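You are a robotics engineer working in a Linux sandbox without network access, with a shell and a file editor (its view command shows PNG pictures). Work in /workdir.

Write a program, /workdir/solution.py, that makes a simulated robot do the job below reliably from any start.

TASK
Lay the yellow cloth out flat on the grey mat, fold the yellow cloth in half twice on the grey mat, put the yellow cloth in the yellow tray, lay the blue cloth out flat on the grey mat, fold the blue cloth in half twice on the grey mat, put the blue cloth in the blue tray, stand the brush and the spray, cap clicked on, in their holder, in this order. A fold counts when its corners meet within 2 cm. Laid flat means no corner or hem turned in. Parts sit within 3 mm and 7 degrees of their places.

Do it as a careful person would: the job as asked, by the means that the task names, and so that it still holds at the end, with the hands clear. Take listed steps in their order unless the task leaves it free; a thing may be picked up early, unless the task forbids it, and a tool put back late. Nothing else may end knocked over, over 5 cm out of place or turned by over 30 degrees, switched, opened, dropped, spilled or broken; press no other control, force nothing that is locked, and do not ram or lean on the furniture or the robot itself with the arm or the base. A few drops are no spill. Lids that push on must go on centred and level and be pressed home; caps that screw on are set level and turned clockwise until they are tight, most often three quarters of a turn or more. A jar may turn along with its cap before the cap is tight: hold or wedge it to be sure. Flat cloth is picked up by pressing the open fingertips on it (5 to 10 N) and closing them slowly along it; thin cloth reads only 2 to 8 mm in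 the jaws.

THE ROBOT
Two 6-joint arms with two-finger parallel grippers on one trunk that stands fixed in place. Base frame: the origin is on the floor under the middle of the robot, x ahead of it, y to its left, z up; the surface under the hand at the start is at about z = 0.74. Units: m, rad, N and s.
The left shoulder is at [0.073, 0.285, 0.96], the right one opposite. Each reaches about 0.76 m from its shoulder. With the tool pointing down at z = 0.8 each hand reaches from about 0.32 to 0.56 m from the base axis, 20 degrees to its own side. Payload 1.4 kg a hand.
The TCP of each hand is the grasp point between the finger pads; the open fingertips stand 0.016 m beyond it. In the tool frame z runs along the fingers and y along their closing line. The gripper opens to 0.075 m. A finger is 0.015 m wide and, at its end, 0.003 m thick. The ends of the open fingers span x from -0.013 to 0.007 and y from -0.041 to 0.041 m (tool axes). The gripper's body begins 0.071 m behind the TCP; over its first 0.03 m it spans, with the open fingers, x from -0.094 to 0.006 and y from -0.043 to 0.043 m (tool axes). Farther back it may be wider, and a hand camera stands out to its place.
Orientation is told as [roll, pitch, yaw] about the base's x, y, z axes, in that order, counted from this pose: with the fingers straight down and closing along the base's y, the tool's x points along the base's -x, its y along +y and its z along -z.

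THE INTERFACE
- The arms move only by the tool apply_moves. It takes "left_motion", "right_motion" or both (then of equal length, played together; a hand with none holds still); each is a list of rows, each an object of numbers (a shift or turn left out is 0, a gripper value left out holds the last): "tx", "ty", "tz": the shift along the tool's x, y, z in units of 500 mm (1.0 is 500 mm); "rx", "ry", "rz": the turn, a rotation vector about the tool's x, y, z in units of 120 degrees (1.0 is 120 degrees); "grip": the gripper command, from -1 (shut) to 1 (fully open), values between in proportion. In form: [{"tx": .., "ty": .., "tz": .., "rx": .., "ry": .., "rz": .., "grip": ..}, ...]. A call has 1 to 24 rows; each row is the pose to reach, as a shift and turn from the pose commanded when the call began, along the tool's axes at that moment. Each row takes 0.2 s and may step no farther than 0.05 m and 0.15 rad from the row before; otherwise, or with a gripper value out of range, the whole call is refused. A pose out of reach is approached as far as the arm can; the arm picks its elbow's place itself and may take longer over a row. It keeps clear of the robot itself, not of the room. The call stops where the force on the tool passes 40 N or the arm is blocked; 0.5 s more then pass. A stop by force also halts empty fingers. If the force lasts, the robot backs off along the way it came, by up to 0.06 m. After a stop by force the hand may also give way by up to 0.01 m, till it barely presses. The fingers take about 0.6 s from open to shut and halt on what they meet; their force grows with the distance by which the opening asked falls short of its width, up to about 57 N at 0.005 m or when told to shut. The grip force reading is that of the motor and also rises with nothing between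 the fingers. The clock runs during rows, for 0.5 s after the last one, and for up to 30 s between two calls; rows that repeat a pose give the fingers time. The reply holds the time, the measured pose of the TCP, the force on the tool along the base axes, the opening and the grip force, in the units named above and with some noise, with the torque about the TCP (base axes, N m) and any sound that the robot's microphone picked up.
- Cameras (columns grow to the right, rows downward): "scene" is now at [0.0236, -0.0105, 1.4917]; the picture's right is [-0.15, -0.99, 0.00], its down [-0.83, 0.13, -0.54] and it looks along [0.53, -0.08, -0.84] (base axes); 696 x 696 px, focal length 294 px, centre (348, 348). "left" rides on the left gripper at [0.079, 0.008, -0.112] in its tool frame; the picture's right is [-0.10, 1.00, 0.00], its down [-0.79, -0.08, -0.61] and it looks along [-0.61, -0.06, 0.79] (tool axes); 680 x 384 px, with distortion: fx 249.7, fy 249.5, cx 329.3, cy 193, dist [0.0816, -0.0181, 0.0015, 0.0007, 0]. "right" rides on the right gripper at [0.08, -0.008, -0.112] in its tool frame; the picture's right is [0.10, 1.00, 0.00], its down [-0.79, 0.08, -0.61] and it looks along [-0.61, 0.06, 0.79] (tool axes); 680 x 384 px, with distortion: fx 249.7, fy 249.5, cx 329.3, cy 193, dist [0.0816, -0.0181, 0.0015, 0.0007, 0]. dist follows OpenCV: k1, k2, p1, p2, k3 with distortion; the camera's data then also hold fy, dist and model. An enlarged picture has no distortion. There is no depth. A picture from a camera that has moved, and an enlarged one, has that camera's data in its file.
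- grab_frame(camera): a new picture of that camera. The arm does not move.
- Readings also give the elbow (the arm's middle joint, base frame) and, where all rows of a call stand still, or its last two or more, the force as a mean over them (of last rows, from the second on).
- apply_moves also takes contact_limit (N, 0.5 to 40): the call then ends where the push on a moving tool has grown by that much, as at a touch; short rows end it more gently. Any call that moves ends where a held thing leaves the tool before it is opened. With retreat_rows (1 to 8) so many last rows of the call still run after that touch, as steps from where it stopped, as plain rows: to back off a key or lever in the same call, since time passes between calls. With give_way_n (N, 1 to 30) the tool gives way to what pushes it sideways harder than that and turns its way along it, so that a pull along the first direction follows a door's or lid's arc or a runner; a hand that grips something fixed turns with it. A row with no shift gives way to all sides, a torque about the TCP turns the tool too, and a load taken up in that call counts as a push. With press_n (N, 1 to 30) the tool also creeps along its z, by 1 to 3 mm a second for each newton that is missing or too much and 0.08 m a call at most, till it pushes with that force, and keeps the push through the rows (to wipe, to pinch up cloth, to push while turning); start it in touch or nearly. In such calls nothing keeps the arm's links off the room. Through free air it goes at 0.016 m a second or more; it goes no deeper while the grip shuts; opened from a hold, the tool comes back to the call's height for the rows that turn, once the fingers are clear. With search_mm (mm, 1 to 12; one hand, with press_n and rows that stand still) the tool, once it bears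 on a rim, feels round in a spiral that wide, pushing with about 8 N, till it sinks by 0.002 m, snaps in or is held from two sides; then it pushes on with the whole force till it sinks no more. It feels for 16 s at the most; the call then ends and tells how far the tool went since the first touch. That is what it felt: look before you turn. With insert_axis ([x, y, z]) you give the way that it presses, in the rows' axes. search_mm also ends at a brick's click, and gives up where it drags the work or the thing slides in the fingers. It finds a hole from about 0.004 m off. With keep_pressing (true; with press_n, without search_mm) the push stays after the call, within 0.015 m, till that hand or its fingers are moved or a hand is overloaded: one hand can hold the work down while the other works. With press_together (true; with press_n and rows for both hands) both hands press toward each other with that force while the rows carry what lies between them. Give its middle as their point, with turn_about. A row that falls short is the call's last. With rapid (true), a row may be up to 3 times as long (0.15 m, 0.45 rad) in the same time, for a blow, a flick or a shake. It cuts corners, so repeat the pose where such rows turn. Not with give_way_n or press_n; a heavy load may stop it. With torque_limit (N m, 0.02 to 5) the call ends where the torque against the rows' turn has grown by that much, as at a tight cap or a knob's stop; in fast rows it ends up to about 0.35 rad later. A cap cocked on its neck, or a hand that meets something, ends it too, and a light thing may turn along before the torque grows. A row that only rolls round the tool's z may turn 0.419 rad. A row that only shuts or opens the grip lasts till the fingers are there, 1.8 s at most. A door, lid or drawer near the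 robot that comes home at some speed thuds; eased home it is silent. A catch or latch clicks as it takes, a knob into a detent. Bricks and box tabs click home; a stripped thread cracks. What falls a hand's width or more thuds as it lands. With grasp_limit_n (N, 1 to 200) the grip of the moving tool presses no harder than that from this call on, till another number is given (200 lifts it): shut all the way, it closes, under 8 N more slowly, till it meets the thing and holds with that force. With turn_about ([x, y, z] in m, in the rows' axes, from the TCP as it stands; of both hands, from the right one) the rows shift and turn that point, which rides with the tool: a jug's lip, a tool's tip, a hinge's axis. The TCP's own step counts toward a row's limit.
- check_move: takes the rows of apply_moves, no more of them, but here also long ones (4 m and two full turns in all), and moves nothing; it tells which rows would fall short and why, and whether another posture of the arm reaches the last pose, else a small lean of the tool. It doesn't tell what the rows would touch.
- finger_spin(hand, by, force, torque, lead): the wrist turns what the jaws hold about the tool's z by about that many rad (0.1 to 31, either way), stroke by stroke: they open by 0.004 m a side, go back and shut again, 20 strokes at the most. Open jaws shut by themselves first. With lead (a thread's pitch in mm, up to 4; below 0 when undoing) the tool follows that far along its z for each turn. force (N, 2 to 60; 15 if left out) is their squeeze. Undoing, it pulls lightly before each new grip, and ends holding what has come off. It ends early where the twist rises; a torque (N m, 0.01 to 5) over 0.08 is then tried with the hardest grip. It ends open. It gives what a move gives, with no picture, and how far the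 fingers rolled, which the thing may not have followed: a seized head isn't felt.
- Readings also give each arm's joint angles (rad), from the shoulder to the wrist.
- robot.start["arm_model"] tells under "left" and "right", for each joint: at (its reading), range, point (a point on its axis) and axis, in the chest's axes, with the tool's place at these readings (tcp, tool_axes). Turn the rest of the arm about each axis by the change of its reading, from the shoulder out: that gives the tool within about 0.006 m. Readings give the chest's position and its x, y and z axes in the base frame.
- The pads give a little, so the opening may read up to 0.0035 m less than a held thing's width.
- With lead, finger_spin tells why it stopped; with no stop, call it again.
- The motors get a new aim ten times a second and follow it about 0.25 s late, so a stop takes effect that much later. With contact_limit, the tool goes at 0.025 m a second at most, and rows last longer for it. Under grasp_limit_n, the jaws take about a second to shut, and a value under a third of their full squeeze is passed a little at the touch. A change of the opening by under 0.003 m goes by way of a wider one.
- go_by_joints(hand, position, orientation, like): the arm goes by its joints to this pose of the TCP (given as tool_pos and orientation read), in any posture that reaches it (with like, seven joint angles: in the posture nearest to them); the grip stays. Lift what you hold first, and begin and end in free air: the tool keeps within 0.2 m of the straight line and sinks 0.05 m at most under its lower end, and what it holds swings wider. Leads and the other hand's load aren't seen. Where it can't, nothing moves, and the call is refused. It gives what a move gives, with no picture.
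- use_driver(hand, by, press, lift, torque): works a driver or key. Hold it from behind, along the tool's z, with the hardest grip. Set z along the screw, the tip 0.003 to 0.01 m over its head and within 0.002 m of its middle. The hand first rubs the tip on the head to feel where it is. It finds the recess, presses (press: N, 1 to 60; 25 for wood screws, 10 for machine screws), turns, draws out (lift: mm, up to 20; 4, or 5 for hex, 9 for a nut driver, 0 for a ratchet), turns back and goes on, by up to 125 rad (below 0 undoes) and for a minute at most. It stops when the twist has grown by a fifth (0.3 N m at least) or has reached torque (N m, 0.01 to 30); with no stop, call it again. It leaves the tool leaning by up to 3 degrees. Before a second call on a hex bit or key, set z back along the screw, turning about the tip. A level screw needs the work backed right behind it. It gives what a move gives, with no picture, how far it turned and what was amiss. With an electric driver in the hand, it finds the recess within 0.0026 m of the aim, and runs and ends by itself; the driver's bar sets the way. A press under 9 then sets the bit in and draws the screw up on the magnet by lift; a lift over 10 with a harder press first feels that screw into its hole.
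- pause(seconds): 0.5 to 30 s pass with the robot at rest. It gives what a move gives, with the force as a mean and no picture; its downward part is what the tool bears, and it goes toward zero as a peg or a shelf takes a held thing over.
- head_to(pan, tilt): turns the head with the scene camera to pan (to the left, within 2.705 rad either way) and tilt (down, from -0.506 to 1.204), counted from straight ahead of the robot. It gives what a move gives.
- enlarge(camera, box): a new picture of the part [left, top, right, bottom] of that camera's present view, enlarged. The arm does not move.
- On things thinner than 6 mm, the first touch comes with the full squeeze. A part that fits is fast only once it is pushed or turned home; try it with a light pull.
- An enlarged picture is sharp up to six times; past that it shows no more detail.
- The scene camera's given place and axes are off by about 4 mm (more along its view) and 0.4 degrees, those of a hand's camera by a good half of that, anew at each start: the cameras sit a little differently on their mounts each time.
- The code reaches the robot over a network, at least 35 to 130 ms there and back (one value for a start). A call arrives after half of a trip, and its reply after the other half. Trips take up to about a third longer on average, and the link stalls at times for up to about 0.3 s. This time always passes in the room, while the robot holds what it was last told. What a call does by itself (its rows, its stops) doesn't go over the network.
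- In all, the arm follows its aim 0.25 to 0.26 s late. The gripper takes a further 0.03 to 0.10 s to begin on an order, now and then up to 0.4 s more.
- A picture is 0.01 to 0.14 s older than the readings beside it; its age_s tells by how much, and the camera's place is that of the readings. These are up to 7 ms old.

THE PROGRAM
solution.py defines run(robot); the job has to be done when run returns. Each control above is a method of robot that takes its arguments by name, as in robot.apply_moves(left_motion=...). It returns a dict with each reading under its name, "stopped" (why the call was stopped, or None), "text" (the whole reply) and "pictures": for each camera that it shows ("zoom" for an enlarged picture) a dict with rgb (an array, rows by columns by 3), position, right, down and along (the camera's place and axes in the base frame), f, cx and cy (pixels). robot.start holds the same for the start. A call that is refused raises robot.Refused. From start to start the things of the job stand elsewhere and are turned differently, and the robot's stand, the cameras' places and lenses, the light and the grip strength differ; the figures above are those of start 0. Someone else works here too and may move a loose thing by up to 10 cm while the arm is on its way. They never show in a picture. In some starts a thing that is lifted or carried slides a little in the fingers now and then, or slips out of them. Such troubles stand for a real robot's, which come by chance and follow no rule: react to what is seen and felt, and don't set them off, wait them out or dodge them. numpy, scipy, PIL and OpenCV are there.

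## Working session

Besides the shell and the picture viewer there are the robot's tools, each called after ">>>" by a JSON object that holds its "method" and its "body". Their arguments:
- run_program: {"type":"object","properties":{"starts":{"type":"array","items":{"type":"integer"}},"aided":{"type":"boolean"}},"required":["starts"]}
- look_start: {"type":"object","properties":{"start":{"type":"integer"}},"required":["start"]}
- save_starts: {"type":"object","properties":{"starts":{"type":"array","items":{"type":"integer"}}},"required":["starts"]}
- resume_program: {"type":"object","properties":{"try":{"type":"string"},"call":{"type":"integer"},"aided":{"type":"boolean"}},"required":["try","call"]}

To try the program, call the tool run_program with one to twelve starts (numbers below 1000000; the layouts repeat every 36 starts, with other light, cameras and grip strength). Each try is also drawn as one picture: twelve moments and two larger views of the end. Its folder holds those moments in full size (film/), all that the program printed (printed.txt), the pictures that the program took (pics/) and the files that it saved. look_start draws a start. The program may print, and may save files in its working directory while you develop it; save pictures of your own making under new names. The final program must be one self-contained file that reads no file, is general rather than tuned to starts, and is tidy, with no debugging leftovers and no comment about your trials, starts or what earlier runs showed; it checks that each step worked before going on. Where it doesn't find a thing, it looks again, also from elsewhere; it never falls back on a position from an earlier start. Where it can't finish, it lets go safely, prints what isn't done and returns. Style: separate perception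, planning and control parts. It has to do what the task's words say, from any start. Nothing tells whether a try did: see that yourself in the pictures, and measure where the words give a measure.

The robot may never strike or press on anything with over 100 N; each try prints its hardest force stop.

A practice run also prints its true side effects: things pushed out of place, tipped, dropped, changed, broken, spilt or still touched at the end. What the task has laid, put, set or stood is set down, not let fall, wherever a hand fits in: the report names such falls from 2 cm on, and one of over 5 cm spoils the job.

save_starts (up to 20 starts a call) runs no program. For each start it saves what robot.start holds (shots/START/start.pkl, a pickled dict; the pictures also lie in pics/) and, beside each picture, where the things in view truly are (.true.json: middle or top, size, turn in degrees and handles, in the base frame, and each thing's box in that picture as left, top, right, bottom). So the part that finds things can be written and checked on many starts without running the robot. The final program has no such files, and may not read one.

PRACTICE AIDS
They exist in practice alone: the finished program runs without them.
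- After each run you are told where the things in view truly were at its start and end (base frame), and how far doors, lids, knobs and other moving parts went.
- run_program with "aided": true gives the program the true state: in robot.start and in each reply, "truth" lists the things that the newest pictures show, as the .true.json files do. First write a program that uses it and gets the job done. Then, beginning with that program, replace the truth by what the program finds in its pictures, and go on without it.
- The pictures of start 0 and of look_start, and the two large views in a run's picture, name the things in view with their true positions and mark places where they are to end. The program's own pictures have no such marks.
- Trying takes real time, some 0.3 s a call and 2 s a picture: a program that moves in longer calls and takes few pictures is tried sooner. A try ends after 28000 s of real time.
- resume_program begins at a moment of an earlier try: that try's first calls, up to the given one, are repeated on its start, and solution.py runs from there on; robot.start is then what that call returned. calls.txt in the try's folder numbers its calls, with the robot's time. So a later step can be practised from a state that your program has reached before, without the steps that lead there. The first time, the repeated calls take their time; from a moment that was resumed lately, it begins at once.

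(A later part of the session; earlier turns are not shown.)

```bash
cd /workdir && cat src/00_head.py src/10_geometry.py
```

```text
"""Fold two cloths into their trays, then stand the brush and the capped spray in their holder.

Parts: geometry and models, perception, planning, control, and the job itself.
Lengths are in metres, in a frame in which the mat lies level at TABLE.
"""
import itertools
from dataclasses import dataclass

import cv2
import numpy as np
from scipy import ndimage
from scipy.optimize import least_squares
from scipy.spatial.transform import Rotation

HANDS = ("left", "right")
SIDE = {"left": 1.0, "right": -1.0}
TABLE = 0.74
MAT_HALF = 0.17
UP = np.array([0.0, 0.0, 1.0])


class Failed(Exception):
    """A step did not work and has no further remedy."""


# ----------------------------------------------------------------------------
# Geometry and models
# ----------------------------------------------------------------------------

POINTING_DOWN = np.diag([-1.0, 1.0, -1.0])
TIP = np.array([0.0, 0.0, 0.016])
FULL_OPENING = 0.075


def mirrored_balls(*rows):
    """Rows of balls (x, y, z, radius in the tool's axes) from a first to a last, on both sides of the hand."""
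    return np.vstack([np.linspace(*row) * [1, side, 1, 1] for side in (-1, 1) for row in rows])


FINGER_BALLS = mirrored_balls(([0.0, 0.004, 0.01, 0.006], [-0.025, 0.012, -0.06, 0.021], 5))
HAND_BALLS = mirrored_balls(
    ([-0.092, 0.051, -0.088, 0.012], [0.006, 0.071, -0.088, 0.012], 5),  # body
    ([-0.092, 0.017, -0.088, 0.012], [0.006, 0.024, -0.088, 0.012], 3),
    ([0.079, 0.004, -0.112, 0.018], [0.0, 0.0, -0.15, 0.011], 4),  # camera
    ([-0.044, 0.0, -0.12, 0.035], [-0.044, 0.0, -0.145, 0.04], 2))  # barrel


def rot(vector):
    return cv2.Rodrigues(np.asarray(vector, float))[0]


def rot_vector(matrix):
    return Rotation.from_matrix(matrix).as_rotvec()


def unit(vector):
    vector = np.asarray(vector, float)
    return vector / max(np.linalg.norm(vector), 1e-12)


def norm(vector):
    return float(np.linalg.norm(vector))


def heading(vector):
    return float(np.arctan2(vector[1], vector[0]))


def along(angle):
    return np.array([np.cos(angle), np.sin(angle)])


def left_of(vector):
    return np.array([-vector[1], vector[0]])


def wrap(angle, period=2 * np.pi):
    return (angle + period / 2) % period - period / 2


def turned(vector, angle):
    return np.asarray(vector, float) @ rot([0, 0, angle])[:2, :2].T


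def at(xy, height=0.0):
    """The point that lies so high above the table."""
    return np.array([xy[0], xy[1], TABLE + height])


def tool_axes(yaw, lean=0.0):
    """Fingers down, leaning forward along yaw, with a level closing line."""
    return rot([0, 0, yaw]) @ rot([0, -lean, 0]) @ POINTING_DOWN


@dataclass
class Pose:
    p: np.ndarray
    R: np.ndarray

    def moved(self, shift):
        return Pose(self.p + shift, self.R)

    def led(self, lead):
        """This pose shifted and turned by a lead that is given in the base's axes."""
        return Pose(self.p + lead.p, lead.R @ self.R)

    def towards(self, other, share):
        turn = rot_vector(self.R.T @ other.R)
        return Pose(self.p + share * (other.p - self.p), self.R @ rot(share * turn))

    @property
    def tip(self):
        return self.p + self.R @ TIP


def tip_pose(point, axes):
    """The tool pose that has the fingertips at this point."""
    return Pose(np.asarray(point, float) - axes @ TIP, axes)


class Arm:
    """Kinematics of one arm, and the errors between its readings and its true pose."""

    UPPER, FORE, DROP = 0.264, np.array([0.245, 0.0, 0.06]), 0.074
    WRIST_TO_TCP = np.array([0.044, 0.0, 0.1664])
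    LOW = np.array([-2.583, -1.535, 0.66, -1.535, 0.035, -2.059])
    HIGH = np.array([3.019, 2.059, 2.95, 1.535, 3.106, 2.059])

    STIFFNESS = np.array([70.0, 70.0, 70.0, 14.0, 12.0, 10.0])

    def __init__(self, hand):
        self.side = SIDE[hand]
        self.base = np.array([0.06, 0.3 * self.side, 0.96])
        self.errors = np.zeros(18)  # joints, base turn, base shift, camera turn, camera shift

    def chain(self, q):
        """Tool pose and the joints' places for these joint angles."""
        R = rot([0, 0, -self.side * q[0]])
        shoulder = self.base + R @ [0.02, 0, 0]
        R = R @ rot([0, q[1], 0])
        elbow = shoulder + R @ [0, 0, self.UPPER]
        R = R @ rot([0, q[2] - np.pi / 2, 0])
        forearm_end = elbow + R @ self.FORE
        R = R @ rot([0, q[3] - np.pi / 2, 0])
        wrist = forearm_end + R @ [0, 0, -self.DROP]
        R = R @ rot([self.side * (q[4] - np.pi / 2), 0, 0]) @ rot([0, 0, self.side * q[5]]) @ POINTING_DOWN
        return Pose(wrist + R @ self.WRIST_TO_TCP, R), np.array([shoulder, elbow, forearm_end, wrist])

    def joints(self, pose):
        """Joint angles for a pose; the arm is stretched out toward one beyond its length."""
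        wrist = pose.p - pose.R @ self.WRIST_TO_TCP - self.base
        azimuth = heading(wrist)
        M = rot([0, 0, -azimuth]) @ pose.R @ POINTING_DOWN
        pitch, sway, roll = np.arctan2(M[0, 2], M[2, 2]), -np.arcsin(M[1, 2]), np.arctan2(M[1, 0], M[1, 1])
        r = norm(wrist[:2]) - 0.02 + self.DROP * np.sin(pitch)
        z = wrist[2] + self.DROP * np.cos(pitch)
        upper, fore, span = self.UPPER, norm(self.FORE), np.hypot(r, z)
        span = float(np.clip(span, upper - fore + 1e-6, upper + fore - 1e-6))
        q2 = np.pi / 2 - np.arctan2(z, r) - np.arccos((upper ** 2 + span ** 2 - fore ** 2) / (2 * upper * span))
        q3 = np.arccos((span ** 2 - upper ** 2 - fore ** 2) / (2 * upper * fore)) + np.arctan2(self.FORE[2], self.FORE[0])
        return np.array([-self.side * azimuth, q2, q3, pitch - q2 - q3 + np.pi,
                         np.pi / 2 + self.side * sway, self.side * roll])

    def margin(self, pose):
        """How far (rad) the nearest joint is from its end; negative out of reach."""
        q = self.joints(pose) - self.errors[:6]
        return float(min((q - self.LOW).min(), (self.HIGH - q).min()))

    def _offset(self, pose, change):
        """The pose that the arm takes when its joints turn on by so much."""
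        q = self.joints(pose)
        turned = self.chain(q + change)[0]
        return Pose(pose.p + turned.p - self.chain(q)[0].p, turned.R)

    def give(self, pose, force):
        """How far the command must lead the tool for the soft joints to push with this force."""
        q = self.joints(pose)
        here = self.chain(q)[0]
        levers = np.array([self.chain(q + step)[0].p - here.p for step in 1e-5 * np.eye(6)]) / 1e-5
        ahead = self.chain(q + levers @ force / self.STIFFNESS)[0]
        return Pose(ahead.p - here.p, ahead.R @ here.R.T)

    def balls(self, pose, opening=0.04):
        """Middles and radii of balls that stand for the fingers, the hand and the forearm."""
        _, elbow, forearm_end, wrist = self.chain(self.joints(pose))[1]
        arm = [[*wrist, 0.05], [*(wrist + forearm_end) / 2, 0.063], [*forearm_end, 0.062],
               *([*(forearm_end + share * (elbow - forearm_end)), 0.045] for share in (0.2, 0.4, 0.6, 0.8, 1.0))]
        hand = np.vstack([FINGER_BALLS + np.sign(FINGER_BALLS) * [0, opening / 2, 0, 0], HAND_BALLS])
        return np.vstack([np.c_[pose.p + hand[:, :3] @ pose.R.T, hand[:, 3]], arm])

    def true_pose(self, reading, errors=None):
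        errors = self.errors if errors is None else errors
        pose = self._offset(reading, errors[:6])
        turn = rot(errors[6:9])
        return Pose(self.base + errors[9:12] + turn @ (pose.p - self.base), turn @ pose.R)

    def reading_for(self, pose):
        """The reading at which the tool truly has this pose."""
        turn = rot(self.errors[6:9]).T
        pose = Pose(self.base + turn @ (pose.p - self.base - self.errors[9:12]), turn @ pose.R)
        return self._offset(pose, -self.errors[:6])

    def true_camera(self, reading, camera, errors=None):
        """The hand camera's true pose, from the tool's reading and the camera's told pose."""
        errors = self.errors if errors is None else errors
        tool = self.true_pose(reading, errors)
        place = reading.R.T @ (camera.p - reading.p) + errors[15:18]
        return Pose(tool.p + tool.R @ place, tool.R @ rot(errors[12:15]) @ reading.R.T @ camera.R)


def clearance(balls, others):
    return float((np.linalg.norm(balls[:, None, :3] - others[:, :3], axis=-1) - balls[:, 3:] - others[:, 3]).min())


class View:
    """A picture with its camera."""

    def __init__(self, picture):
        self.rgb = np.asarray(picture["rgb"])
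        self.told = Pose(np.array(picture["position"], float),
                         Rotation.from_matrix(np.stack([picture[k] for k in ("right", "down", "along")], 1)).as_matrix())
        self.pose = self.told
        self.focal = np.array([picture["f"], picture.get("fy", picture["f"])], float)
        self.centre = np.array([picture["cx"], picture["cy"]], float)
        self.dist = np.array(picture.get("dist", np.zeros(5)), float)

    def project(self, points, pose=None):
        pose = pose or self.pose
        local = (np.asarray(points, float) - pose.p) @ pose.R
        depth = np.maximum(local[..., 2], 1e-3)
        x, y = local[..., 0] / depth, local[..., 1] / depth
        if self.dist.any():
            k1, k2, p1, p2 = self.dist[:4]
            r2 = np.minimum(x * x + y * y, 3.0)
            gain = 1 + k1 * r2 + k2 * r2 * r2
            x, y = (x * gain + 2 * p1 * x * y + p2 * (r2 + 2 * x * x),
                    y * gain + 2 * p2 * x * y + p1 * (r2 + 2 * y * y))
        return np.stack([x, y], -1) * self.focal + self.centre

    def rays(self, pixels):
        flat = (np.asarray(pixels, float).reshape(-1, 1, 2) - self.centre) / self.focal
        flat = cv2.undistortPoints(flat, np.eye(3), self.dist).reshape(-1, 2)
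        return (np.c_[flat, np.ones(len(flat))] @ self.pose.R.T).reshape(np.shape(pixels)[:-1] + (3,))

    def on_level(self, pixels, height=0.0):
        """Where these pixels' rays meet the level so high above the table."""
        rays = self.rays(pixels)
        return self.pose.p + rays * ((TABLE + height - self.pose.p[2]) / rays[..., 2:])

    def sample(self, image, points):
        pixels = self.project(points).astype(np.float32)
        return cv2.remap(image, pixels[..., 0], pixels[..., 1], cv2.INTER_LINEAR)


class Grid:
    """A raster over the table, seen from above with the far side at the top."""

    def __init__(self, middle, half, step):
        self.step = step
        self.shape = tuple(int(round(2 * h / step)) + 1 for h in np.broadcast_to(half, 2))
        self.origin = np.asarray(middle, float)[:2] + (np.array(self.shape) - 1) / 2 * step

    def place(self, pixels):
        return self.origin - np.asarray(pixels, float)[..., ::-1] * self.step

    def pixel(self, places):
        return ((self.origin - np.asarray(places, float)[..., :2]) / self.step)[..., ::-1]

    def points(self, height=0.0):
        rows, columns = np.indices(self.shape)
        return np.dstack([self.place(np.dstack([columns, rows])), np.full(self.shape, TABLE + height)])

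    def look_up(self, image, places):
        pixels = self.pixel(places)
        return ndimage.map_coordinates(image.astype(np.float32), [pixels[..., 1], pixels[..., 0]], order=1)
```

```bash
cd /workdir && cat src/20_calib.py src/30_cloth.py
```

```text
# ----------------------------------------------------------------------------
# Perception: the mat, and the cameras' and arms' errors measured against it
# ----------------------------------------------------------------------------

SQUARE = np.array([[-1.0, -1.0], [1.0, -1.0], [1.0, 1.0], [-1.0, 1.0]])


@dataclass
class Square:
    """The mat or a tray."""
    middle: np.ndarray
    yaw: float

    def place(self, offsets):
        return self.middle + turned(offsets, self.yaw)

    def offset(self, places):
        return turned(np.asarray(places, float) - self.middle, -self.yaw)

    def outline(self, count=60):
        """Points along the four edges, and their outward normals."""
        corners = self.place(SQUARE * MAT_HALF)
        points, normals = [], []
        for a, b in zip(corners, np.roll(corners, -1, 0)):
            points += [at(a + share * (b - a)) for share in np.linspace(0.02, 0.98, count)]
            normals += [np.r_[-left_of(unit(b - a)), 0.0]] * count
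        return np.array(points), np.array(normals)


def brightness(rgb):
    return rgb.astype(np.float32).mean(-1)


def saturation(rgb):
    high = rgb.max(-1).astype(np.float32)
    return (high - rgb.min(-1)) / (high + 1)


def find_mat(view):
    """The grey square within a bright rim of table, or None."""
    grid = Grid([0.5, 0.0], [0.45, 0.6], 0.004)
    top = view.sample(view.rgb, grid.points())
    light, plain = np.log(brightness(top) + 5), (saturation(top) < 0.33).astype(np.float32)
    size = int(round(2 * MAT_HALF / grid.step))

    def mean(image, width):
        return ndimage.uniform_filter(image, width, mode="nearest")

    inside = mean(light, size - 3)
    rim = (mean(light, size + 9) * (size + 9) ** 2 - mean(light, size + 1) * (size + 1) ** 2) / (16 * size + 80)
    spread = np.sqrt(np.maximum(mean(light ** 2, size - 3) - inside ** 2, 0))
    score = (rim - inside - spread) * mean(plain, size - 3)
    row, column = np.unravel_index(score.argmax(), score.shape)
    return Square(grid.place([column, row]), 0.0) if score.max() > 0.15 else None


def match_mat_edges(view, pose, points, normals, radius, hidden):
    """For each outline point, the nearest step from grey mat to bright table."""
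    pixels = view.project(points, pose)
    tangent = view.project(points + 0.002 * np.cross(normals, UP), pose) - pixels
    across = tangent[:, ::-1] * [1, -1] / (np.linalg.norm(tangent, axis=1, keepdims=True) + 1e-9)
    across *= np.sign(((view.project(points + 0.002 * normals, pose) - pixels) * across).sum(1))[:, None]
    steps = np.arange(-radius - 3, radius + 3.1, 0.5)
    line = np.moveaxis(pixels[:, None] + steps[None, :, None] * across[:, None], -1, 0)[::-1]
    light = ndimage.map_coordinates(brightness(view.rgb), line, order=1, cval=np.nan)
    tint = ndimage.map_coordinates(np.maximum(saturation(view.rgb), hidden), line, order=1, cval=1.0)
    contrast = np.nan_to_num((light[:, 10:] - light[:, :-10]) / (light[:, 10:] + light[:, :-10] + 1))
    fitting = (contrast > 0.15) & (tint[:, 10:] < 0.3) & (tint[:, :-10] < 0.35) & (light[:, :-10] > 30)
    slope = np.nan_to_num(light[:, 6:-4] - light[:, 4:-6]) * fitting
    peak = slope.max(1, keepdims=True)
    near = abs(np.arange(slope.shape[1]) - slope.argmax(1)[:, None]) < 5
    weight = np.clip(slope - 0.3 * peak, 0, None) * near + 1e-12
    shift = (weight * steps[5:-5]).sum(1) / weight.sum(1)
    found = (peak[:, 0] > 6) & ((points - pose.p) @ pose.R[:, 2] > 0.05)
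    return points[found], (pixels + shift[:, None] * across)[found], across[found]


def fit_camera_to_mat(view, mat, radii, hidden=0.0):
    """The camera's pose by the mat's edges and how sure it is (information matrix), or None."""
    outline = mat.outline()
    change = np.zeros(6)

    def pose(x):
        return Pose(view.pose.p + x[3:], rot(x[:3]) @ view.pose.R)

    for radius in radii:
        points, pixels, across = match_mat_edges(view, pose(change), *outline, radius, hidden)
        if len(points) < 60:
            return None

        def residuals(x):
            gaps = ((view.project(points, pose(x)) - pixels) * across).sum(1)
            return np.r_[gaps, x[:3] / 0.12, x[3:] / 0.03]

        fit = least_squares(residuals, change, loss="soft_l1" if radius > 10 else "cauchy",
                            f_scale=max(0.5, radius / 10))
        change = fit.x
    if (abs(fit.fun[:-6]) < 0.6).sum() < max(60, 0.7 * len(points)):
        return None
    return pose(change), fit.jac.T @ fit.jac / 0.3 ** 2


def gripper_shadow(view):
    """Where the open gripper stands in its own camera's picture."""
    hull = np.array([[262, 155], [278, 155], [282, 270], [388, 270], [388, 145], [412, 145], [565, 280],
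                     [565, 384], [115, 384], [115, 280]])
    return cv2.fillPoly(np.zeros(view.rgb.shape[:2], np.float32), [hull], 1.0)


@dataclass
class Sighting:
    """One picture of the mat from a hand: what was read and what was measured."""
    reading: Pose
    told: Pose
    seen: Pose
    information: np.ndarray


def fingertip_pixels(view):
    """The ends of the two dark fingers in an enlarged picture of them against the wall, or None."""
    light = cv2.GaussianBlur(brightness(view.rgb), (0, 0), 0.8)
    labels, _ = ndimage.label(light < 0.45 * (np.median(light[:60]) + np.percentile(light, 8)))
    tips = []
    for bottom in np.array_split(labels[-1], 2):
        if not bottom.any():
            return None
        rows, columns = np.nonzero(labels == np.bincount(bottom[bottom > 0]).argmax())
        end = rows < rows.min() + 8
        tips.append([columns[end].mean(), rows[end].mean()])
    return np.array(tips)


def fingertip_gaps(view, reading, width):
    """A function of the arm's errors: how far the fingertips are seen from where they are, or None."""
    pixels = fingertip_pixels(view)
    if pixels is None:
        return None
    rays = view.rays(pixels) @ view.pose.R @ view.told.R.T @ reading.R
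    place = reading.R.T @ (view.told.p - reading.p)
    known = np.array([[0.0047, side * (width / 2 + 0.002)] for side in (-1, 1)])

    def gaps(errors):
        origin, true_rays = place + errors[15:18], rays @ rot(errors[12:15]).T
        seen = origin + true_rays * (TIP[2] - origin[2]) / true_rays[:, 2:]
        return (seen[:, :2] - known).ravel() / 0.0003

    return gaps if abs(gaps(np.zeros(18))).max() < 40 else None


def fit_arm_errors(arm, sightings, fingertips=None):
    """The arm's errors that best explain the sightings, and the fingertips' places in a picture."""
    prior = np.repeat([0.03, 0.012, 0.01, 0.004, 0.0025], [6, 3, 3, 3, 3])
    play = np.diag(np.repeat([0.002, 0.0006], 3) ** 2)
    weights = [np.linalg.cholesky(np.linalg.inv(np.linalg.inv(s.information) + play)).T for s in sightings]

    def residuals(errors):
        gaps = [errors / prior]
        for sighting, weight in zip(sightings, weights):
            camera = arm.true_camera(sighting.reading, sighting.told, errors)
            gaps.append(weight @ np.r_[rot_vector(sighting.seen.R @ camera.R.T), sighting.seen.p - camera.p])
        if fingertips:
            gaps.append(fingertips(errors))
        return np.concatenate(gaps)

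    return least_squares(residuals, arm.errors, x_scale=prior, loss="soft_l1", f_scale=2.0).x

# ----------------------------------------------------------------------------
# Perception: trays and cloths
# ----------------------------------------------------------------------------

COLOURS = {"yellow": (24, 122), "blue": (106, 95), "red": (0, 120), "teal": (84, 85)}  # hue, least saturation
TRAY_HALF, TRAY_RIM, TRAY_FLOOR = 0.088, 0.02, 0.004
CLOTH_HEIGHT = 0.002


def colour_mask(view, colour):
    hue, least = COLOURS[colour]
    hsv = cv2.cvtColor(cv2.GaussianBlur(view.rgb, (0, 0), 0.7), cv2.COLOR_RGB2HSV).astype(np.float32)
    return ((abs(wrap(hsv[..., 0] - hue, 180)) < 11) & (hsv[..., 1] > least) & (hsv[..., 2] > 25)).astype(np.uint8)


def hull_mask(view, points):
    hull = cv2.convexHull(np.round(view.project(points) * 8).astype(np.int32))
    return cv2.fillConvexPoly(np.zeros(view.rgb.shape[:2], np.uint8), hull, 1, shift=3)


def tray_box(tray, margin=0.0):
    return [at(place, height) for place in tray.place(SQUARE * (TRAY_HALF + margin)) for height in (0.0, TRAY_RIM)]


def find_tray(view, colour):
    """The square of this colour that has a tray's size, or None."""
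    mask = colour_mask(view, colour).astype(np.float32)
    grid = Grid(view.on_level(np.array(mask.shape[::-1]) / 2), 0.45, 0.003)
    top = view.sample(mask, grid.points(TRAY_RIM / 2))
    size, best = int(2 * TRAY_HALF / grid.step), (0.0, None)
    for yaw in np.radians(np.arange(-45, 45, 5)):
        turn = cv2.getRotationMatrix2D(tuple((np.array(top.shape) - 1) / 2), -np.degrees(yaw), 1.0)
        upright = cv2.warpAffine(top, turn, top.shape)
        inside, near, far = (cv2.blur(upright, (n, n)) * n * n for n in (size - 2, size + 4, size + 10))
        score = 3 * inside / (size - 2) ** 2 - 2 - (far - near) / (12 * size + 84)
        row, column = np.unravel_index(score.argmax(), score.shape)
        pixel = cv2.invertAffineTransform(turn) @ [column, row, 1]
        best = max(best, (score.max(), Square(grid.place(pixel), yaw)), key=lambda pair: pair[0])
    return refine_tray(view, mask, best[1]) if best[0] > 0.35 else None


def refine_tray(view, mask, tray):
    """Fit the tray's silhouette to the mask's border."""
    inner = cv2.distanceTransform(mask.astype(np.uint8), cv2.DIST_L2, 5)
    distance = cv2.distanceTransform(1 - mask.astype(np.uint8), cv2.DIST_L2, 5) - inner
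    shares = np.linspace(0.12, 0.88, 15)[:, None]

    def gaps(x):
        square, points = Square(x[:2], x[2]), []
        corners = square.place(SQUARE * TRAY_HALF)
        for a, b in zip(corners, np.roll(corners, -1, 0)):
            faces_camera = left_of(b - a) @ (view.pose.p[:2] - a) < 0
            points += [at(place, 0.002 if faces_camera else TRAY_RIM) for place in a + shares * (b - a)]
        return ndimage.map_coordinates(distance, view.project(points).T[::-1], order=1, mode="nearest")

    x = least_squares(gaps, [*tray.middle, tray.yaw], loss="cauchy", f_scale=2.0, x_scale=[0.01, 0.01, 0.1],
                      diff_step=None).x
    return Square(x[:2], x[2])


def resampled(loop, step=0.001):
    closed = np.vstack([loop, loop[:1]])
    length = np.r_[0, np.cumsum(np.linalg.norm(np.diff(closed, axis=0), axis=1))]
    marks = np.arange(0, length[-1], step)
    return np.stack([np.interp(marks, length, closed[:, k]) for k in (0, 1)], 1)


def signed_area(loop):
    return 0.5 * float(np.sum(loop[:, 0] * np.roll(loop[:, 1], -1) - loop[:, 1] * np.roll(loop[:, 0], -1)))


@dataclass
class Corner:
    """A sharp turn of a cloth's outline, which runs counterclockwise."""
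    place: np.ndarray
    index: int
    edges: np.ndarray  # directions of the outline's two arms: the one before, the one after
    lengths: np.ndarray  # how far they run straight
    angle: float
    square: float  # near 1 for a sharp right angle
    quality: float  # near 1 if it also lies flat and single

    @property
    def inward(self):
        return unit(self.edges.sum(0))


class Cloth:
    """A cloth as one picture shows it, laid onto the table's plane."""

    def __init__(self, view, mask, hidden, height):
        self.view, self.mask, self.height = view, mask, height
        contour = max(cv2.findContours(mask, cv2.RETR_EXTERNAL, cv2.CHAIN_APPROX_NONE)[0], key=len)[:, 0]
        contour = ndimage.gaussian_filter1d(contour.astype(float), 1.0, axis=0, mode="wrap")
        outline = resampled(view.on_level(contour, height)[:, :2])
        self.outline = outline if signed_area(outline) > 0 else outline[::-1]
        self.area = signed_area(self.outline)
        self.grid = Grid((outline.min(0) + outline.max(0)) / 2, np.ptp(outline, axis=0) / 2 + 0.02, 0.001)
        self.filled = cv2.fillPoly(np.zeros(self.grid.shape, np.uint8),
                                   [np.round(self.grid.pixel(outline)).astype(np.int32)], 1)
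        self.depth = cv2.distanceTransform(self.filled, cv2.DIST_L2, 5) * self.grid.step
        self.middle = self.grid.place(np.argwhere(self.filled).mean(0)[::-1])
        self.top = view.sample(view.rgb, self.grid.points(height))
        self.creases = self._creases()
        pixels = np.round(view.project([at(place, height) for place in self.outline])).astype(int)
        pixels = np.clip(pixels, 0, np.array(mask.shape[::-1]) - 1)
        self.cut = cv2.dilate(hidden, np.ones((9, 9), np.uint8))[pixels[:, 1], pixels[:, 0]] > 0
        self.corners = self._corners()

    def _creases(self):
        """The steepness of the shading within the outline, in shares of the brightness per millimetre."""
        inside = (self.depth > 0.0025).astype(np.float32)
        light = np.log(self.top.max(-1).astype(np.float32) + 5)
        smooth = cv2.GaussianBlur(light * inside, (0, 0), 1.5) / (cv2.GaussianBlur(inside, (0, 0), 1.5) + 1e-6)
        return np.hypot(*np.gradient(smooth)) * inside

    def stretch(self, index, first, last):
        return self.outline[np.arange(index + first, index + last, np.sign(last - first)) % len(self.outline)]

    def _angles(self, span):
        before, after = (np.roll(self.outline, k, 0) - self.outline for k in (span, -span))
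        return (np.arctan2(*before.T[::-1]) - np.arctan2(*after.T[::-1])) % (2 * np.pi)

    def _straight(self, index, way):
        """How far the outline runs from this point without leaving its chord."""
        arm = self.stretch(index, 2 * way, min(400, len(self.outline) // 2) * way)
        for count in range(10, len(arm), 3):
            if abs((arm[:count] - arm[0]) @ left_of(unit(arm[count] - arm[0]))).max() > 0.0015 + 1.5e-5 * count:
                return norm(arm[count - 3] - self.outline[index])
        return norm(arm[-1] - self.outline[index])

    def _corners(self):
        sharp, wide = self._angles(9), self._angles(30)
        turn = sharp + self._angles(18)
        peaks = (turn == ndimage.minimum_filter1d(turn, 21, mode="wrap")) & (sharp < 2.5)
        corners = []
        for index in np.nonzero(peaks & ~ndimage.maximum_filter1d(self.cut, 21, mode="wrap"))[0]:
            arms = [self.stretch(index, 3 * way, 22 * way) for way in (-1, 1)]
            edges = np.array([unit(arm[-7:].mean(0) - arm[:7].mean(0)) for arm in arms])
            angle = (heading(edges[0]) - heading(edges[1])) % (2 * np.pi)
            place = self.outline[index]
            if 0.5 < angle < 2.4:
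                normals = np.array([left_of(edge) for edge in edges])
                meeting = np.linalg.solve(normals, [n @ arm.mean(0) for n, arm in zip(normals, arms)])
                place = meeting if norm(meeting - place) < 0.005 else place
            shape = np.array([(sharp[index] - 1.68) / 0.3, (angle - np.pi / 2) / 0.25, (wide[index] - np.pi / 2) / 0.35])
            near = (np.linalg.norm(self.grid.points()[..., :2] - place, axis=-1) < 0.04) & (self.depth > 0.003)
            creased = np.percentile(self.creases[near], 92) if near.any() else 1.0
            square = float(np.exp(-shape @ shape / 4))
            lengths = np.array([self._straight(index, way) for way in (-1, 1)])
            corners.append(Corner(place, int(index), edges, lengths, angle, square, square / (1 + (creased / 0.03) ** 2)))
        return corners


class Quad:
    """Four straight hems fitted to a cloth's outline, counterclockwise."""

    def __init__(self, cloth):
        outline = cloth.outline
        corners = cv2.boxPoints(cv2.minAreaRect(outline.astype(np.float32))).astype(float)
        corners = corners if signed_area(corners) > 0 else corners[::-1]
        for _ in range(3):
            shares, insets = self._measure(corners, outline)
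            lines = []
            for k, start in enumerate(corners):
                mine = (abs(insets).argmin(0) == k) & (abs(shares[k] - 0.5) < 0.4)
                points = outline[mine] if mine.sum() > 10 else np.array([start, corners[(k + 1) % 4]])
                line = cv2.fitLine((1000 * points).astype(np.float32), cv2.DIST_HUBER, 0, 0.01, 0.01).ravel()
                lines.append([*left_of(line[:2]), left_of(line[:2]) @ line[2:] / 1000])
            pairs = np.stack([np.roll(lines, 1, 0), lines], 1)
            if abs(np.linalg.det(pairs[..., :2])).min() < 0.5:
                break
            corners = np.linalg.solve(pairs[..., :2], pairs[..., 2:])[..., 0]
        shares, insets = self._measure(corners, outline)
        self.corners, self.middle = corners, corners.mean(0)
        self.lengths = np.linalg.norm(np.roll(corners, -1, 0) - corners, axis=1)
        self.midpoints = (np.roll(corners, -1, 0) + corners) / 2
        self.corner_gaps = np.maximum(np.linalg.norm(outline[:, None] - corners, axis=-1).min(0), 0.0)
        self.hem_gaps = np.array([np.max(abs(insets[k]), initial=0.0,
                                         where=(abs(insets).argmin(0) == k) & (abs(shares[k] - 0.5) < 0.4))
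                                  for k in range(4)])

    @staticmethod
    def _measure(corners, points):
        """For each hem and point: how far along the hem it lies, as a share, and how far inside."""
        hems = np.roll(corners, -1, 0) - corners
        offsets = points - corners[:, None]
        lengths = np.linalg.norm(hems, axis=1, keepdims=True) + 1e-9
        return ((offsets * hems[:, None]).sum(-1) / lengths ** 2,
                (offsets * (hems[:, ::-1] * [-1, 1])[:, None]).sum(-1) / lengths)

    def inward(self, k):
        return unit(unit(self.corners[k - 1] - self.corners[k]) + unit(self.corners[(k + 1) % 4] - self.corners[k]))


def find_cloth(view, colour, tray=None, hidden=None, height=CLOTH_HEIGHT):
    """The largest patch of this colour outside its tray, or None."""
    hidden = np.zeros(view.rgb.shape[:2], np.uint8) if hidden is None else hidden.astype(np.uint8)
    hidden[[0, -1]] = hidden[:, [0, -1]] = 1
    if tray is not None:
        hidden |= hull_mask(view, tray_box(tray, 0.004))
    mask = cv2.morphologyEx(colour_mask(view, colour) & (1 - hidden), cv2.MORPH_OPEN, np.ones((2, 2), np.uint8))
    mask = np.maximum(mask, np.roll(mask, -1, (0, 1))) & colour_mask(view, colour) & (1 - hidden)
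    count, labels, stats, _ = cv2.connectedComponentsWithStats(mask)
    if count < 2 or stats[1:, cv2.CC_STAT_AREA].max() < 600:
        return None
    return Cloth(view, (labels == 1 + stats[1:, cv2.CC_STAT_AREA].argmax()).astype(np.uint8), hidden, height)
```

```bash
cd /workdir && cat src/40_plan.py src/45_clothplan.py
```

```text
# ----------------------------------------------------------------------------
# Planning: the room, and hand poses in it
# ----------------------------------------------------------------------------

JOINT_MARGIN, ARM_GAP, ROOM_GAP = 0.12, 0.014, 0.012
MOST_LEAN = 0.7
PINCH_OPENING = 0.04


class Room:
    """Both arms and what they must keep clear of."""

    PLATE = np.array([0.203, 0.447, 0.008])  # the plate under the arms: front edge, half width, half thickness
    PLATE_HEIGHT, ARM_FOOT = 0.88, 0.07
    LEFT_LIMIT = 0.475  # of the work space, from the mat's middle

    def __init__(self, arms, mat):
        self.arms, self.mat = arms, mat
        self.things = {}

    def gap(self, hand, pose, opening=PINCH_OPENING, ignore=()):
        """The least room between this arm and anything but the other arm."""
        arm = self.arms[hand]
        balls = arm.balls(pose, opening)
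        x, y, z, radius = balls.T
        beyond = np.maximum(np.c_[x, abs(y), abs(z - self.PLATE_HEIGHT)] - self.PLATE, 0)
        foot = np.hypot(np.hypot(x - arm.base[0], y - arm.base[1]), np.maximum(z - 1.0, 0)) - self.ARM_FOOT
        gaps = [(np.linalg.norm(beyond, axis=1) - radius).min(), (foot - radius).min(),
                (self.mat.middle[1] + self.LEFT_LIMIT - y - radius).min(),
                (z - radius - TABLE)[len(FINGER_BALLS):].min()]
        low = balls[z - radius < TABLE + 0.12]
        return min(gaps + [clearance(low, thing) for name, thing in self.things.items() if name not in ignore and len(low)])

    def allows(self, hand, *poses, **options):
        return all(self.arms[hand].margin(pose) > JOINT_MARGIN and self.gap(hand, pose, **options) > ROOM_GAP
                   for pose in poses)

    def apart(self, poses, least=ARM_GAP):
        return len(poses) < 2 or clearance(*(self.arms[hand].balls(poses[hand]) for hand in HANDS)) > least

    def swing_is_free(self, starts, ends):
        """Whether the arms can turn their joints evenly from these poses to those."""
        joints = {hand: np.linspace(self.arms[hand].joints(starts[hand]), self.arms[hand].joints(ends[hand]), 14)
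                  for hand in ends}
        for k in range(12, 0, -1):
            poses = {hand: self.arms[hand].chain(joints[hand][k])[0] for hand in ends}
            if not self.apart(poses, 0.01) or any(self.gap(hand, pose) < 0.006 for hand, pose in poses.items()):
                return False
        return True

    def way_in(self, poses):
        """Poses to pass between the parking places and these, or None."""
        parked = {hand: parking_pose(hand) for hand in poses}
        if self.swing_is_free(parked, poses):
            return []
        for rise, aside, ahead in itertools.product((0.07, 0.14, 0.2), (0.0, 0.05), (0.0, 0.05)):
            via = {hand: self.raised(hand, pose, [ahead, SIDE[hand] * aside, rise]) for hand, pose in poses.items()}
            if all(via.values()) and self.swing_is_free(via, poses) and self.swing_is_free(parked, via):
                return [via]
        return None

    def raised(self, hand, pose, shift):
        """The fingertips shifted so, with the hand tilted outward as far as the arm needs; or None."""
        outward = unit(pose.p[:2] - self.arms[hand].base[:2])
        poses = (tip_pose(pose.tip + shift, tilted(tilt * outward) @ pose.R) for tilt in np.arange(0, 0.9, 0.05))
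        return next((pose for pose in poses if self.allows(hand, pose)), None)


def rim_balls(tray):
    return np.array([[*at(place, TRAY_RIM - 0.002), -0.003] for place in resampled(tray.place(SQUARE * TRAY_HALF), 0.012)])


def column_balls(place, radius, height):
    return np.array([[*at(place, z), radius] for z in np.arange(height - radius / 2, 0, -radius)])


def parking_pose(hand):
    return Pose(np.array([0.33, 0.29 if hand == "left" else -0.34, 1.14]), tool_axes(0.0, 0.75))


def tilted(tilt):
    """The turn that makes downward fingers point toward tilt, by the angle that is its length."""
    return rot(np.r_[-left_of(tilt), 0.0])


@dataclass
class Pinch:
    """Where and how a hand sets its open fingertips on the table."""
    place: np.ndarray
    yaw: float
    lean: float
    opening: float = PINCH_OPENING
    anchor: float = 0.0  # 1 or -1: the finger on that side of the tool's y stays put as the jaws close
    roll: float = 0.0  # lifts the finger on the tool's +y side

    def pose(self, height=0.0, width=None):
        """The hand's pose, so high above the table, when the jaws have closed to this width."""
        closed = 0.0 if width is None else self.opening - width
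        place = self.place + self.anchor * closed / 2 * left_of(along(self.yaw))
        axes = rot(np.r_[self.roll * along(self.yaw), 0.0]) @ tool_axes(self.yaw, self.lean)
        return tip_pose(at(place, height + 0.005 * abs(np.sin(self.lean))), axes)


@dataclass
class Hold:
    """Where a hand holds cloth in the air; tilt is the level direction of its fingers, times the angle."""
    point: np.ndarray
    yaw: float
    tilt: np.ndarray

    def pose(self):
        return tip_pose(self.point, tilted(self.tilt) @ tool_axes(self.yaw))


def azimuth(room, hand, place):
    return heading(place[:2] - room.arms[hand].base[:2])


def own_turn(room, hand, place, yaw):
    """The same direction, counted within half a turn of the arm's own."""
    return azimuth(room, hand, place) + wrap(yaw - azimuth(room, hand, place))


def reachable_hold(room, hand, point, yaw, tilt=(0.0, 0.0)):
    """The hold nearest to the wished one that the arm can take, or None."""
    bearing = azimuth(room, hand, point)
    yaw = float(np.clip(yaw, bearing - 1.8, bearing + 1.8))
    for more in sorted(np.arange(-0.6, 1.3, 0.1), key=abs):
        hold = Hold(point, yaw, np.asarray(tilt) + more * along(bearing))
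        if room.allows(hand, hold.pose()):
            return hold
    return None


def pair_of_holds(room, points, yaws, tilts):
    """Holds for both hands near the wished tilts, but leaning apart as far as it takes; or None."""
    across = unit(points["left"][:2] - points["right"][:2])
    for spread, outward in sorted(itertools.product(np.arange(0.0, 0.9, 0.15), (0.0, 0.3, 0.6)), key=norm):
        holds = {hand: reachable_hold(room, hand, points[hand], yaws[hand], tilts[hand] - SIDE[hand] * spread * across
                                      + outward * along(azimuth(room, hand, points[hand]))) for hand in HANDS}
        if not all(holds.values()):
            return None
        if room.apart({hand: hold.pose() for hand, hold in holds.items()}):
            return holds
    return None


def leaning_pinches(room, hand, places, yaw, **options):
    """For each lean at which the hand can set its fingertips down at all these places, those pinches; best first."""
    leans = sorted(np.arange(-0.4, MOST_LEAN + 0.01, 0.1), key=lambda lean: abs(lean - 0.12))
    rows = ([Pinch(place, own_turn(room, hand, places[0], yaw), lean, **options) for place in places] for lean in leans)
    return [row for row in rows if room.allows(hand, *(pinch.pose() for pinch in row), row[-1].pose(0.04))]


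def pinch_place(cloth, target, yaw, opening=PINCH_OPENING, inset=0.002):
    """The place nearest to the target at which both fingertips stand on the cloth, or None."""
    places = Grid(target, 0.05, 0.002).points()[..., :2].reshape(-1, 2)
    feet = turned(SQUARE * [0.005, opening / 2 + 0.002], yaw)
    places = places[cloth.grid.look_up(cloth.depth, places[:, None] + feet).min(1) >= inset]
    return places[np.linalg.norm(places - target, axis=1).argmin()] if len(places) else None


def pinch_options(room, hand, cloth, target, yaws, yaw_cost, opening=PINCH_OPENING):
    """The pinches near a point of the cloth that the hand can take, each with its cost, the cheapest first."""
    options = []
    for yaw in yaws:
        place = pinch_place(cloth, target, yaw, opening)
        for pinch, in [] if place is None else leaning_pinches(room, hand, [place], yaw, opening=opening):
            options.append((yaw_cost(pinch.yaw) + 2 * (pinch.lean - 0.1) ** 2 + 20 * norm(place - target), pinch))
    return sorted(options, key=lambda option: option[0])


def pair_of_pinches(room, options, most=40):
    """The cheapest pair among both hands' options that the arms can get to, and its cost; or None."""
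    balls = {hand: [room.arms[hand].balls(pinch.pose()) for _, pinch in options[hand][:most]] for hand in HANDS}
    pairs = sorted(itertools.product(*(range(len(balls[hand])) for hand in HANDS)),
                   key=lambda pair: options["left"][pair[0]][0] + options["right"][pair[1]][0])
    apart = ((left, right) for left, right in pairs if clearance(balls["left"][left], balls["right"][right]) > ARM_GAP)
    for left, right in itertools.islice(apart, 6):
        chosen = {"left": options["left"][left], "right": options["right"][right]}
        if room.way_in({hand: pinch.pose(0.04) for hand, (_, pinch) in chosen.items()}) is not None:
            return sum(cost for cost, _ in chosen.values()), {hand: pinch for hand, (_, pinch) in chosen.items()}
    return None


# ----------------------------------------------------------------------------
# Planning: spreading, folding and stowing a cloth
# ----------------------------------------------------------------------------

CLOTH_SIDE = 0.25


@dataclass
class Carry:
    """A pinch by one or both hands, the way they then go, and how they let go."""
    pinches: dict
    way: list  # poses per hand, step by step
    onward: np.ndarray  # the direction in which the cloth is laid down
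    spread: dict = None  # per hand, the pinch that is undone to draw the pleat out


def spreading(room, hand, inner, yaw, onward, opening=PINCH_OPENING):
    """Ways to open the jaws on the table while the inner finger stays at this place."""
    anchor = -np.sign(left_of(along(yaw)) @ onward)
    end = inner - anchor * opening / 2 * left_of(along(yaw))
    return [row[-1] for row in leaning_pinches(room, hand, [inner - 0.035 * onward, end], yaw, anchor=anchor, opening=opening)
            if abs(row[-1].yaw - yaw) < 1e-6]


def pair_way(room, stations, yaws, leans):
    """Both hands' poses along stations of (middle, height, gap, turn), or None."""
    way = []
    for middle, height, gap, turn in stations:
        points = {hand: at(middle + SIDE[hand] * gap / 2 * along(np.pi / 2 + turn), height) for hand in HANDS}
        holds = pair_of_holds(room, points, {hand: yaws[hand] + turn for hand in HANDS},
                              {hand: leans[hand] * along(yaws[hand] + turn) for hand in HANDS})
        if holds is None:
            return None
        way.append({hand: hold.pose() for hand, hold in holds.items()})
    return way


def rising(start, end, count=3):
    """Stations from one to the other that gain their height early."""
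    return [tuple(a + (min(1.0, 1.5 * share) if k == 1 else share) * (b - a) for k, (a, b) in enumerate(zip(start, end)))
            for share in np.linspace(0, 1, count + 1)]


def laying(length):
    """How far short of its end, and how high, a hand goes that lays down cloth hanging so long."""
    return [(length + 0.045, length + 0.03), (length + 0.015, length - 0.005), (length / 2 + 0.015, length / 2),
            (0.025, 0.02), (0.0, 0.004)]


def station_of(pinches, height):
    across = pinches["left"].place - pinches["right"].place
    return (pinches["left"].place + pinches["right"].place) / 2, height, norm(across), wrap(heading(across) - np.pi / 2)


def plan_hang(room, cloth, first, second, targets, length=CLOTH_SIDE, style=(1.57, 0.009, 0.016, 0.046, 0.0)):
    """Lift the cloth by two corners that follow each other, and lay it down at one of the targets."""
    plans = []
    slant, inset_along, inset_across, opening, stretch = style
    for way, corners in ((1.0, {"right": first, "left": second}), (-1.0, {"left": first, "right": second})):
        if abs(wrap(heading(corners["left"].place - corners["right"].place) - np.pi / 2)) > 1.7:
            continue
        hems = {hand: corner.edges[int(corner is first)] for hand, corner in corners.items()}
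        zero = {hand: heading(hems[hand]) + SIDE[hand] * np.pi / 2 for hand in HANDS}
        options = {}
        for hand in HANDS:
            best = zero[hand] - way * SIDE[hand] * slant
            offset = np.array([inset_along, inset_across]) + (opening / 2 * along(slant) if inset_along else 0)
            options[hand] = pinch_options(
                room, hand, cloth, corners[hand].place + offset[0] * hems[hand] - offset[1] * way * along(zero[hand]),
                [best + turn + half for turn in (-0.25, 0, 0.25) for half in (0, np.pi)],
                lambda yaw: 8 * wrap(yaw - best, np.pi) ** 2 + 3 * max(0, abs(wrap(yaw - zero[hand] + SIDE[hand] * 0.7)) - 1.7), opening)
        pair = pair_of_pinches(room, options)
        if pair is None:
            continue
        cost, pinches = pair
        yaws = {hand: wrap(pinches[hand].yaw - zero[hand] + SIDE[hand] * 0.7) - SIDE[hand] * 0.7 for hand in HANDS}
        held = {}
        for hand, pinch in pinches.items():
            fingers = pinch.place + np.outer([-1, 1], left_of(along(pinch.yaw))) * pinch.opening / 2
            held[hand] = turned(max(fingers - corners[hand].place, key=norm), -zero[hand])
        gap = length + stretch - sum(abs(point[1]) for point in held.values())
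        inset = np.mean([abs(point[0]) for point in held.values()])
        hang, onward = CLOTH_SIDE - inset, np.array([way, 0.0])
        for rank, target in enumerate(targets):
            end = target + onward * (CLOTH_SIDE / 2 - inset)
            spreads = [spreading(room, hand, end + [0, SIDE[hand] * gap / 2], yaws[hand], onward, opening) for hand in HANDS]
            spread = next(({"left": left, "right": right} for left, right in itertools.product(*spreads)
                           if room.apart({"left": left.pose(0, 0), "right": right.pose(0, 0)})), None)
            stations = [(end - onward * short, height, gap, 0.0) for short, height in laying(hang)[:3] + [(0.022, 0.052)]]
            start = station_of(pinches, 0.04)
            lifting = rising((*start[:2], min(start[2], gap), start[3]), stations[0])
            poses = spread and pair_way(room, lifting + stations[1:], yaws, {hand: spread[hand].lean for hand in HANDS})
            if poses:
                plans.append((cost + 0.2 * rank + 0.3 * abs(start[3]), Carry(pinches, poses, onward, spread)))
                break
    return min(plans, key=lambda plan: plan[0], default=None)


def plan_drag(room, hand, cloth, corner, route, height):
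    """Draw the cloth by a corner along a route, and lay that corner out at its end."""
    onward = unit(route[-1] - route[-2] if len(route) > 1 else route[0] - corner.place)
    turn = wrap(heading(onward) - heading(-corner.inward))
    best = heading(corner.inward) + np.pi / 2
    options = pinch_options(room, hand, cloth, corner.place,
                            [best + more + half for more in (-0.6, -0.3, 0, 0.3, 0.6) for half in (0, np.pi)],
                            lambda yaw: 2 * wrap(yaw - best, np.pi) ** 2)
    for _, pinch in options[:12]:
        for share in (1.0, 0.7, 0.4):
            spreads = spreading(room, hand, route[-1], pinch.yaw + share * turn, onward)
            if not spreads:
                continue
            places = [pinch.place, *route[:-1], route[-1] - 0.022 * onward]
            holds = [reachable_hold(room, hand, at(place, z), pinch.yaw + k / (len(places) - 1) * share * turn)
                     for k, (place, z) in enumerate(zip(places, np.broadcast_to(height, len(places))))]
            if all(holds):
                way = [pinch.pose(0.03), *(hold.pose() for hold in holds)]
                return Carry({hand: pinch}, [{hand: pose} for pose in way], onward, {hand: spreads[0]})
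    return None


def fold_pinches(room, ends, insets, opening):
    """The best pair of pinches, closing across the line between these ends, and its cost; or None."""
    line = unit(ends[0] - ends[1])
    places = sorted([ends[0] - insets[0] * line, ends[1] + insets[1] * line], key=lambda place: -place[1])
    options = {hand: sorted(((2 * (pinch.lean - 0.1) ** 2 + 0.1 * abs(pinch.yaw - azimuth(room, hand, place)), pinch)
                             for yaw in (heading(line), heading(-line))
                             for pinch, in leaning_pinches(room, hand, [place], yaw, opening=opening)),
                            key=lambda option: option[0])
               for hand, place in zip(HANDS, places)}
    return pair_of_pinches(room, options)


def plan_fold(room, pinches, length, target, onward):
    """Lift a cloth double by pinches on its middle line and lay it down with its middle at target; or None."""
    start, pleat = station_of(pinches, 0.03), pinches["left"].opening / 2
    gap, turn = start[2] + 0.003, start[3] + wrap(heading(onward) - start[3], np.pi)
    yaws = {hand: pinches[hand].yaw - start[3] for hand in HANDS}
    hang = length / 2 - pleat
    end = target + onward * (hang - length / 4)
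    stations = [(start[0], hang + 0.025, gap, start[3])] + [(end - onward * short, height, gap, turn)
                                                            for short, height in laying(hang)]
    way = pair_way(room, stations + [(end + onward * (pleat + 0.008), 0.008, gap, turn)], yaws,
                   {hand: pinch.lean for hand, pinch in pinches.items()})
    return way and Carry(pinches, [{hand: pinch.pose(0.03) for hand, pinch in pinches.items()}] + way, onward)


def fold_places(mat, onward, toward):
    """Places on the mat for the middle of a once-folded cloth whose fold leads onward, the nearest to toward first."""
    free = MAT_HALF - 0.012 - CLOTH_SIDE * (abs(onward) / 4 + abs(onward[::-1]) / 2)
    places = [mat.place(free * share) for share in itertools.product((-1, 0, 1), (-1, -0.5, 0, 0.5, 1))]
    return sorted(places, key=lambda place: norm(place - toward))


def plan_first_fold(room, quad, side, second):
    """Fold the flat cloth and lay it turned so that both hands can take it for the second fold; or None."""
    k = int(abs(quad.midpoints[:2, 1] - quad.midpoints[2:, 1]).argmax())
    pair = fold_pinches(room, quad.midpoints[[k, k + 2]], (0.012, 0.012), PINCH_OPENING)
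    for count in (3, 8) if pair else ():
        for angle in np.radians([60, 70, 50, 80, 90, 100, -60, -70, -80, -90, -100]) * side:
            for target in fold_places(room.mat, along(angle), np.array([0.42, 0.0]))[:count]:
                ends = target + np.outer([1, -1], along(angle)) * CLOTH_SIDE / 4
                if all(fold_pinches(room, ends + [shift, 0], *second) for shift in (0.008, -0.008)):
                    plan = plan_fold(room, pair[1], CLOTH_SIDE, target, along(angle))
                    if plan:
                        return plan
    return None


def plan_second_fold(room, spine, hem, length, side, insets, opening):
    """Fold the once-folded cloth across and lay it with its closed corner toward the tray on that side; or None."""
    pair = fold_pinches(room, [spine, hem], insets, opening)
    if pair is None:
        return None
    holder = min(HANDS, key=lambda hand: norm(pair[1][hand].place - spine))
    angles = [0.0, 0.3, -0.3] if SIDE[holder] == side else [side * 1.2, side * 0.9, side * 0.6, side * 0.3, 0.0]
    for angle, (x, y) in itertools.product(angles, [(-0.04, 0.06), (-0.04, 0.0), (0.02, 0.05), (0.02, 0.0), (-0.06, -0.06), (0.05, 0.0)]):
        plan = plan_fold(room, pair[1], length, room.mat.place([x, side * y]), along(angle))
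        if plan:
            return plan
    return None


def plan_stow(room, hand, corner, inward, tray, kind, height):
    """Draw the folded cloth by its closed corner over the rim and along the tray's diagonal; or None."""
    onward = max((unit(turned(c, tray.yaw)) for c in SQUARE), key=lambda way: way @ unit(tray.middle - room.mat.middle))
    across, inset, opening, roll = kind
    for half in sorted((0, np.pi), key=lambda half: abs(wrap(heading(inward) + (0 if across else np.pi / 2) + half - azimuth(room, hand, corner)))):
        yaw = heading(inward) + (0 if across else np.pi / 2) + half
        anchor = 0.0 if across else np.sign(left_of(along(yaw)) @ inward)
        held = inset + (0 if across else opening / 2)
        for pinch, in leaning_pinches(room, hand, [corner + inset * inward], yaw, opening=opening, anchor=anchor, roll=-anchor * roll)[:1]:
            end = tray.middle + onward * (CLOTH_SIDE / 8 ** 0.5 - held + 0.008)
            turn = wrap(heading(onward) - heading(-inward))
            start = pinch.pose(0.03, 0.0).tip[:2]
            route = [(start - 0.01 * inward, height, 0.0), (end - 0.17 * onward, height, turn), (end - 0.08 * onward, height, turn),
                     (end - 0.015 * onward, 0.03, turn), (end, TRAY_FLOOR + 0.006, turn)]
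            holds = [reachable_hold(room, hand, at(place, z), pinch.yaw + more) for place, z, more in route]
            if all(holds):
                return Carry({hand: pinch}, [{hand: hold.pose()} for hold in holds], onward)
    return None
```

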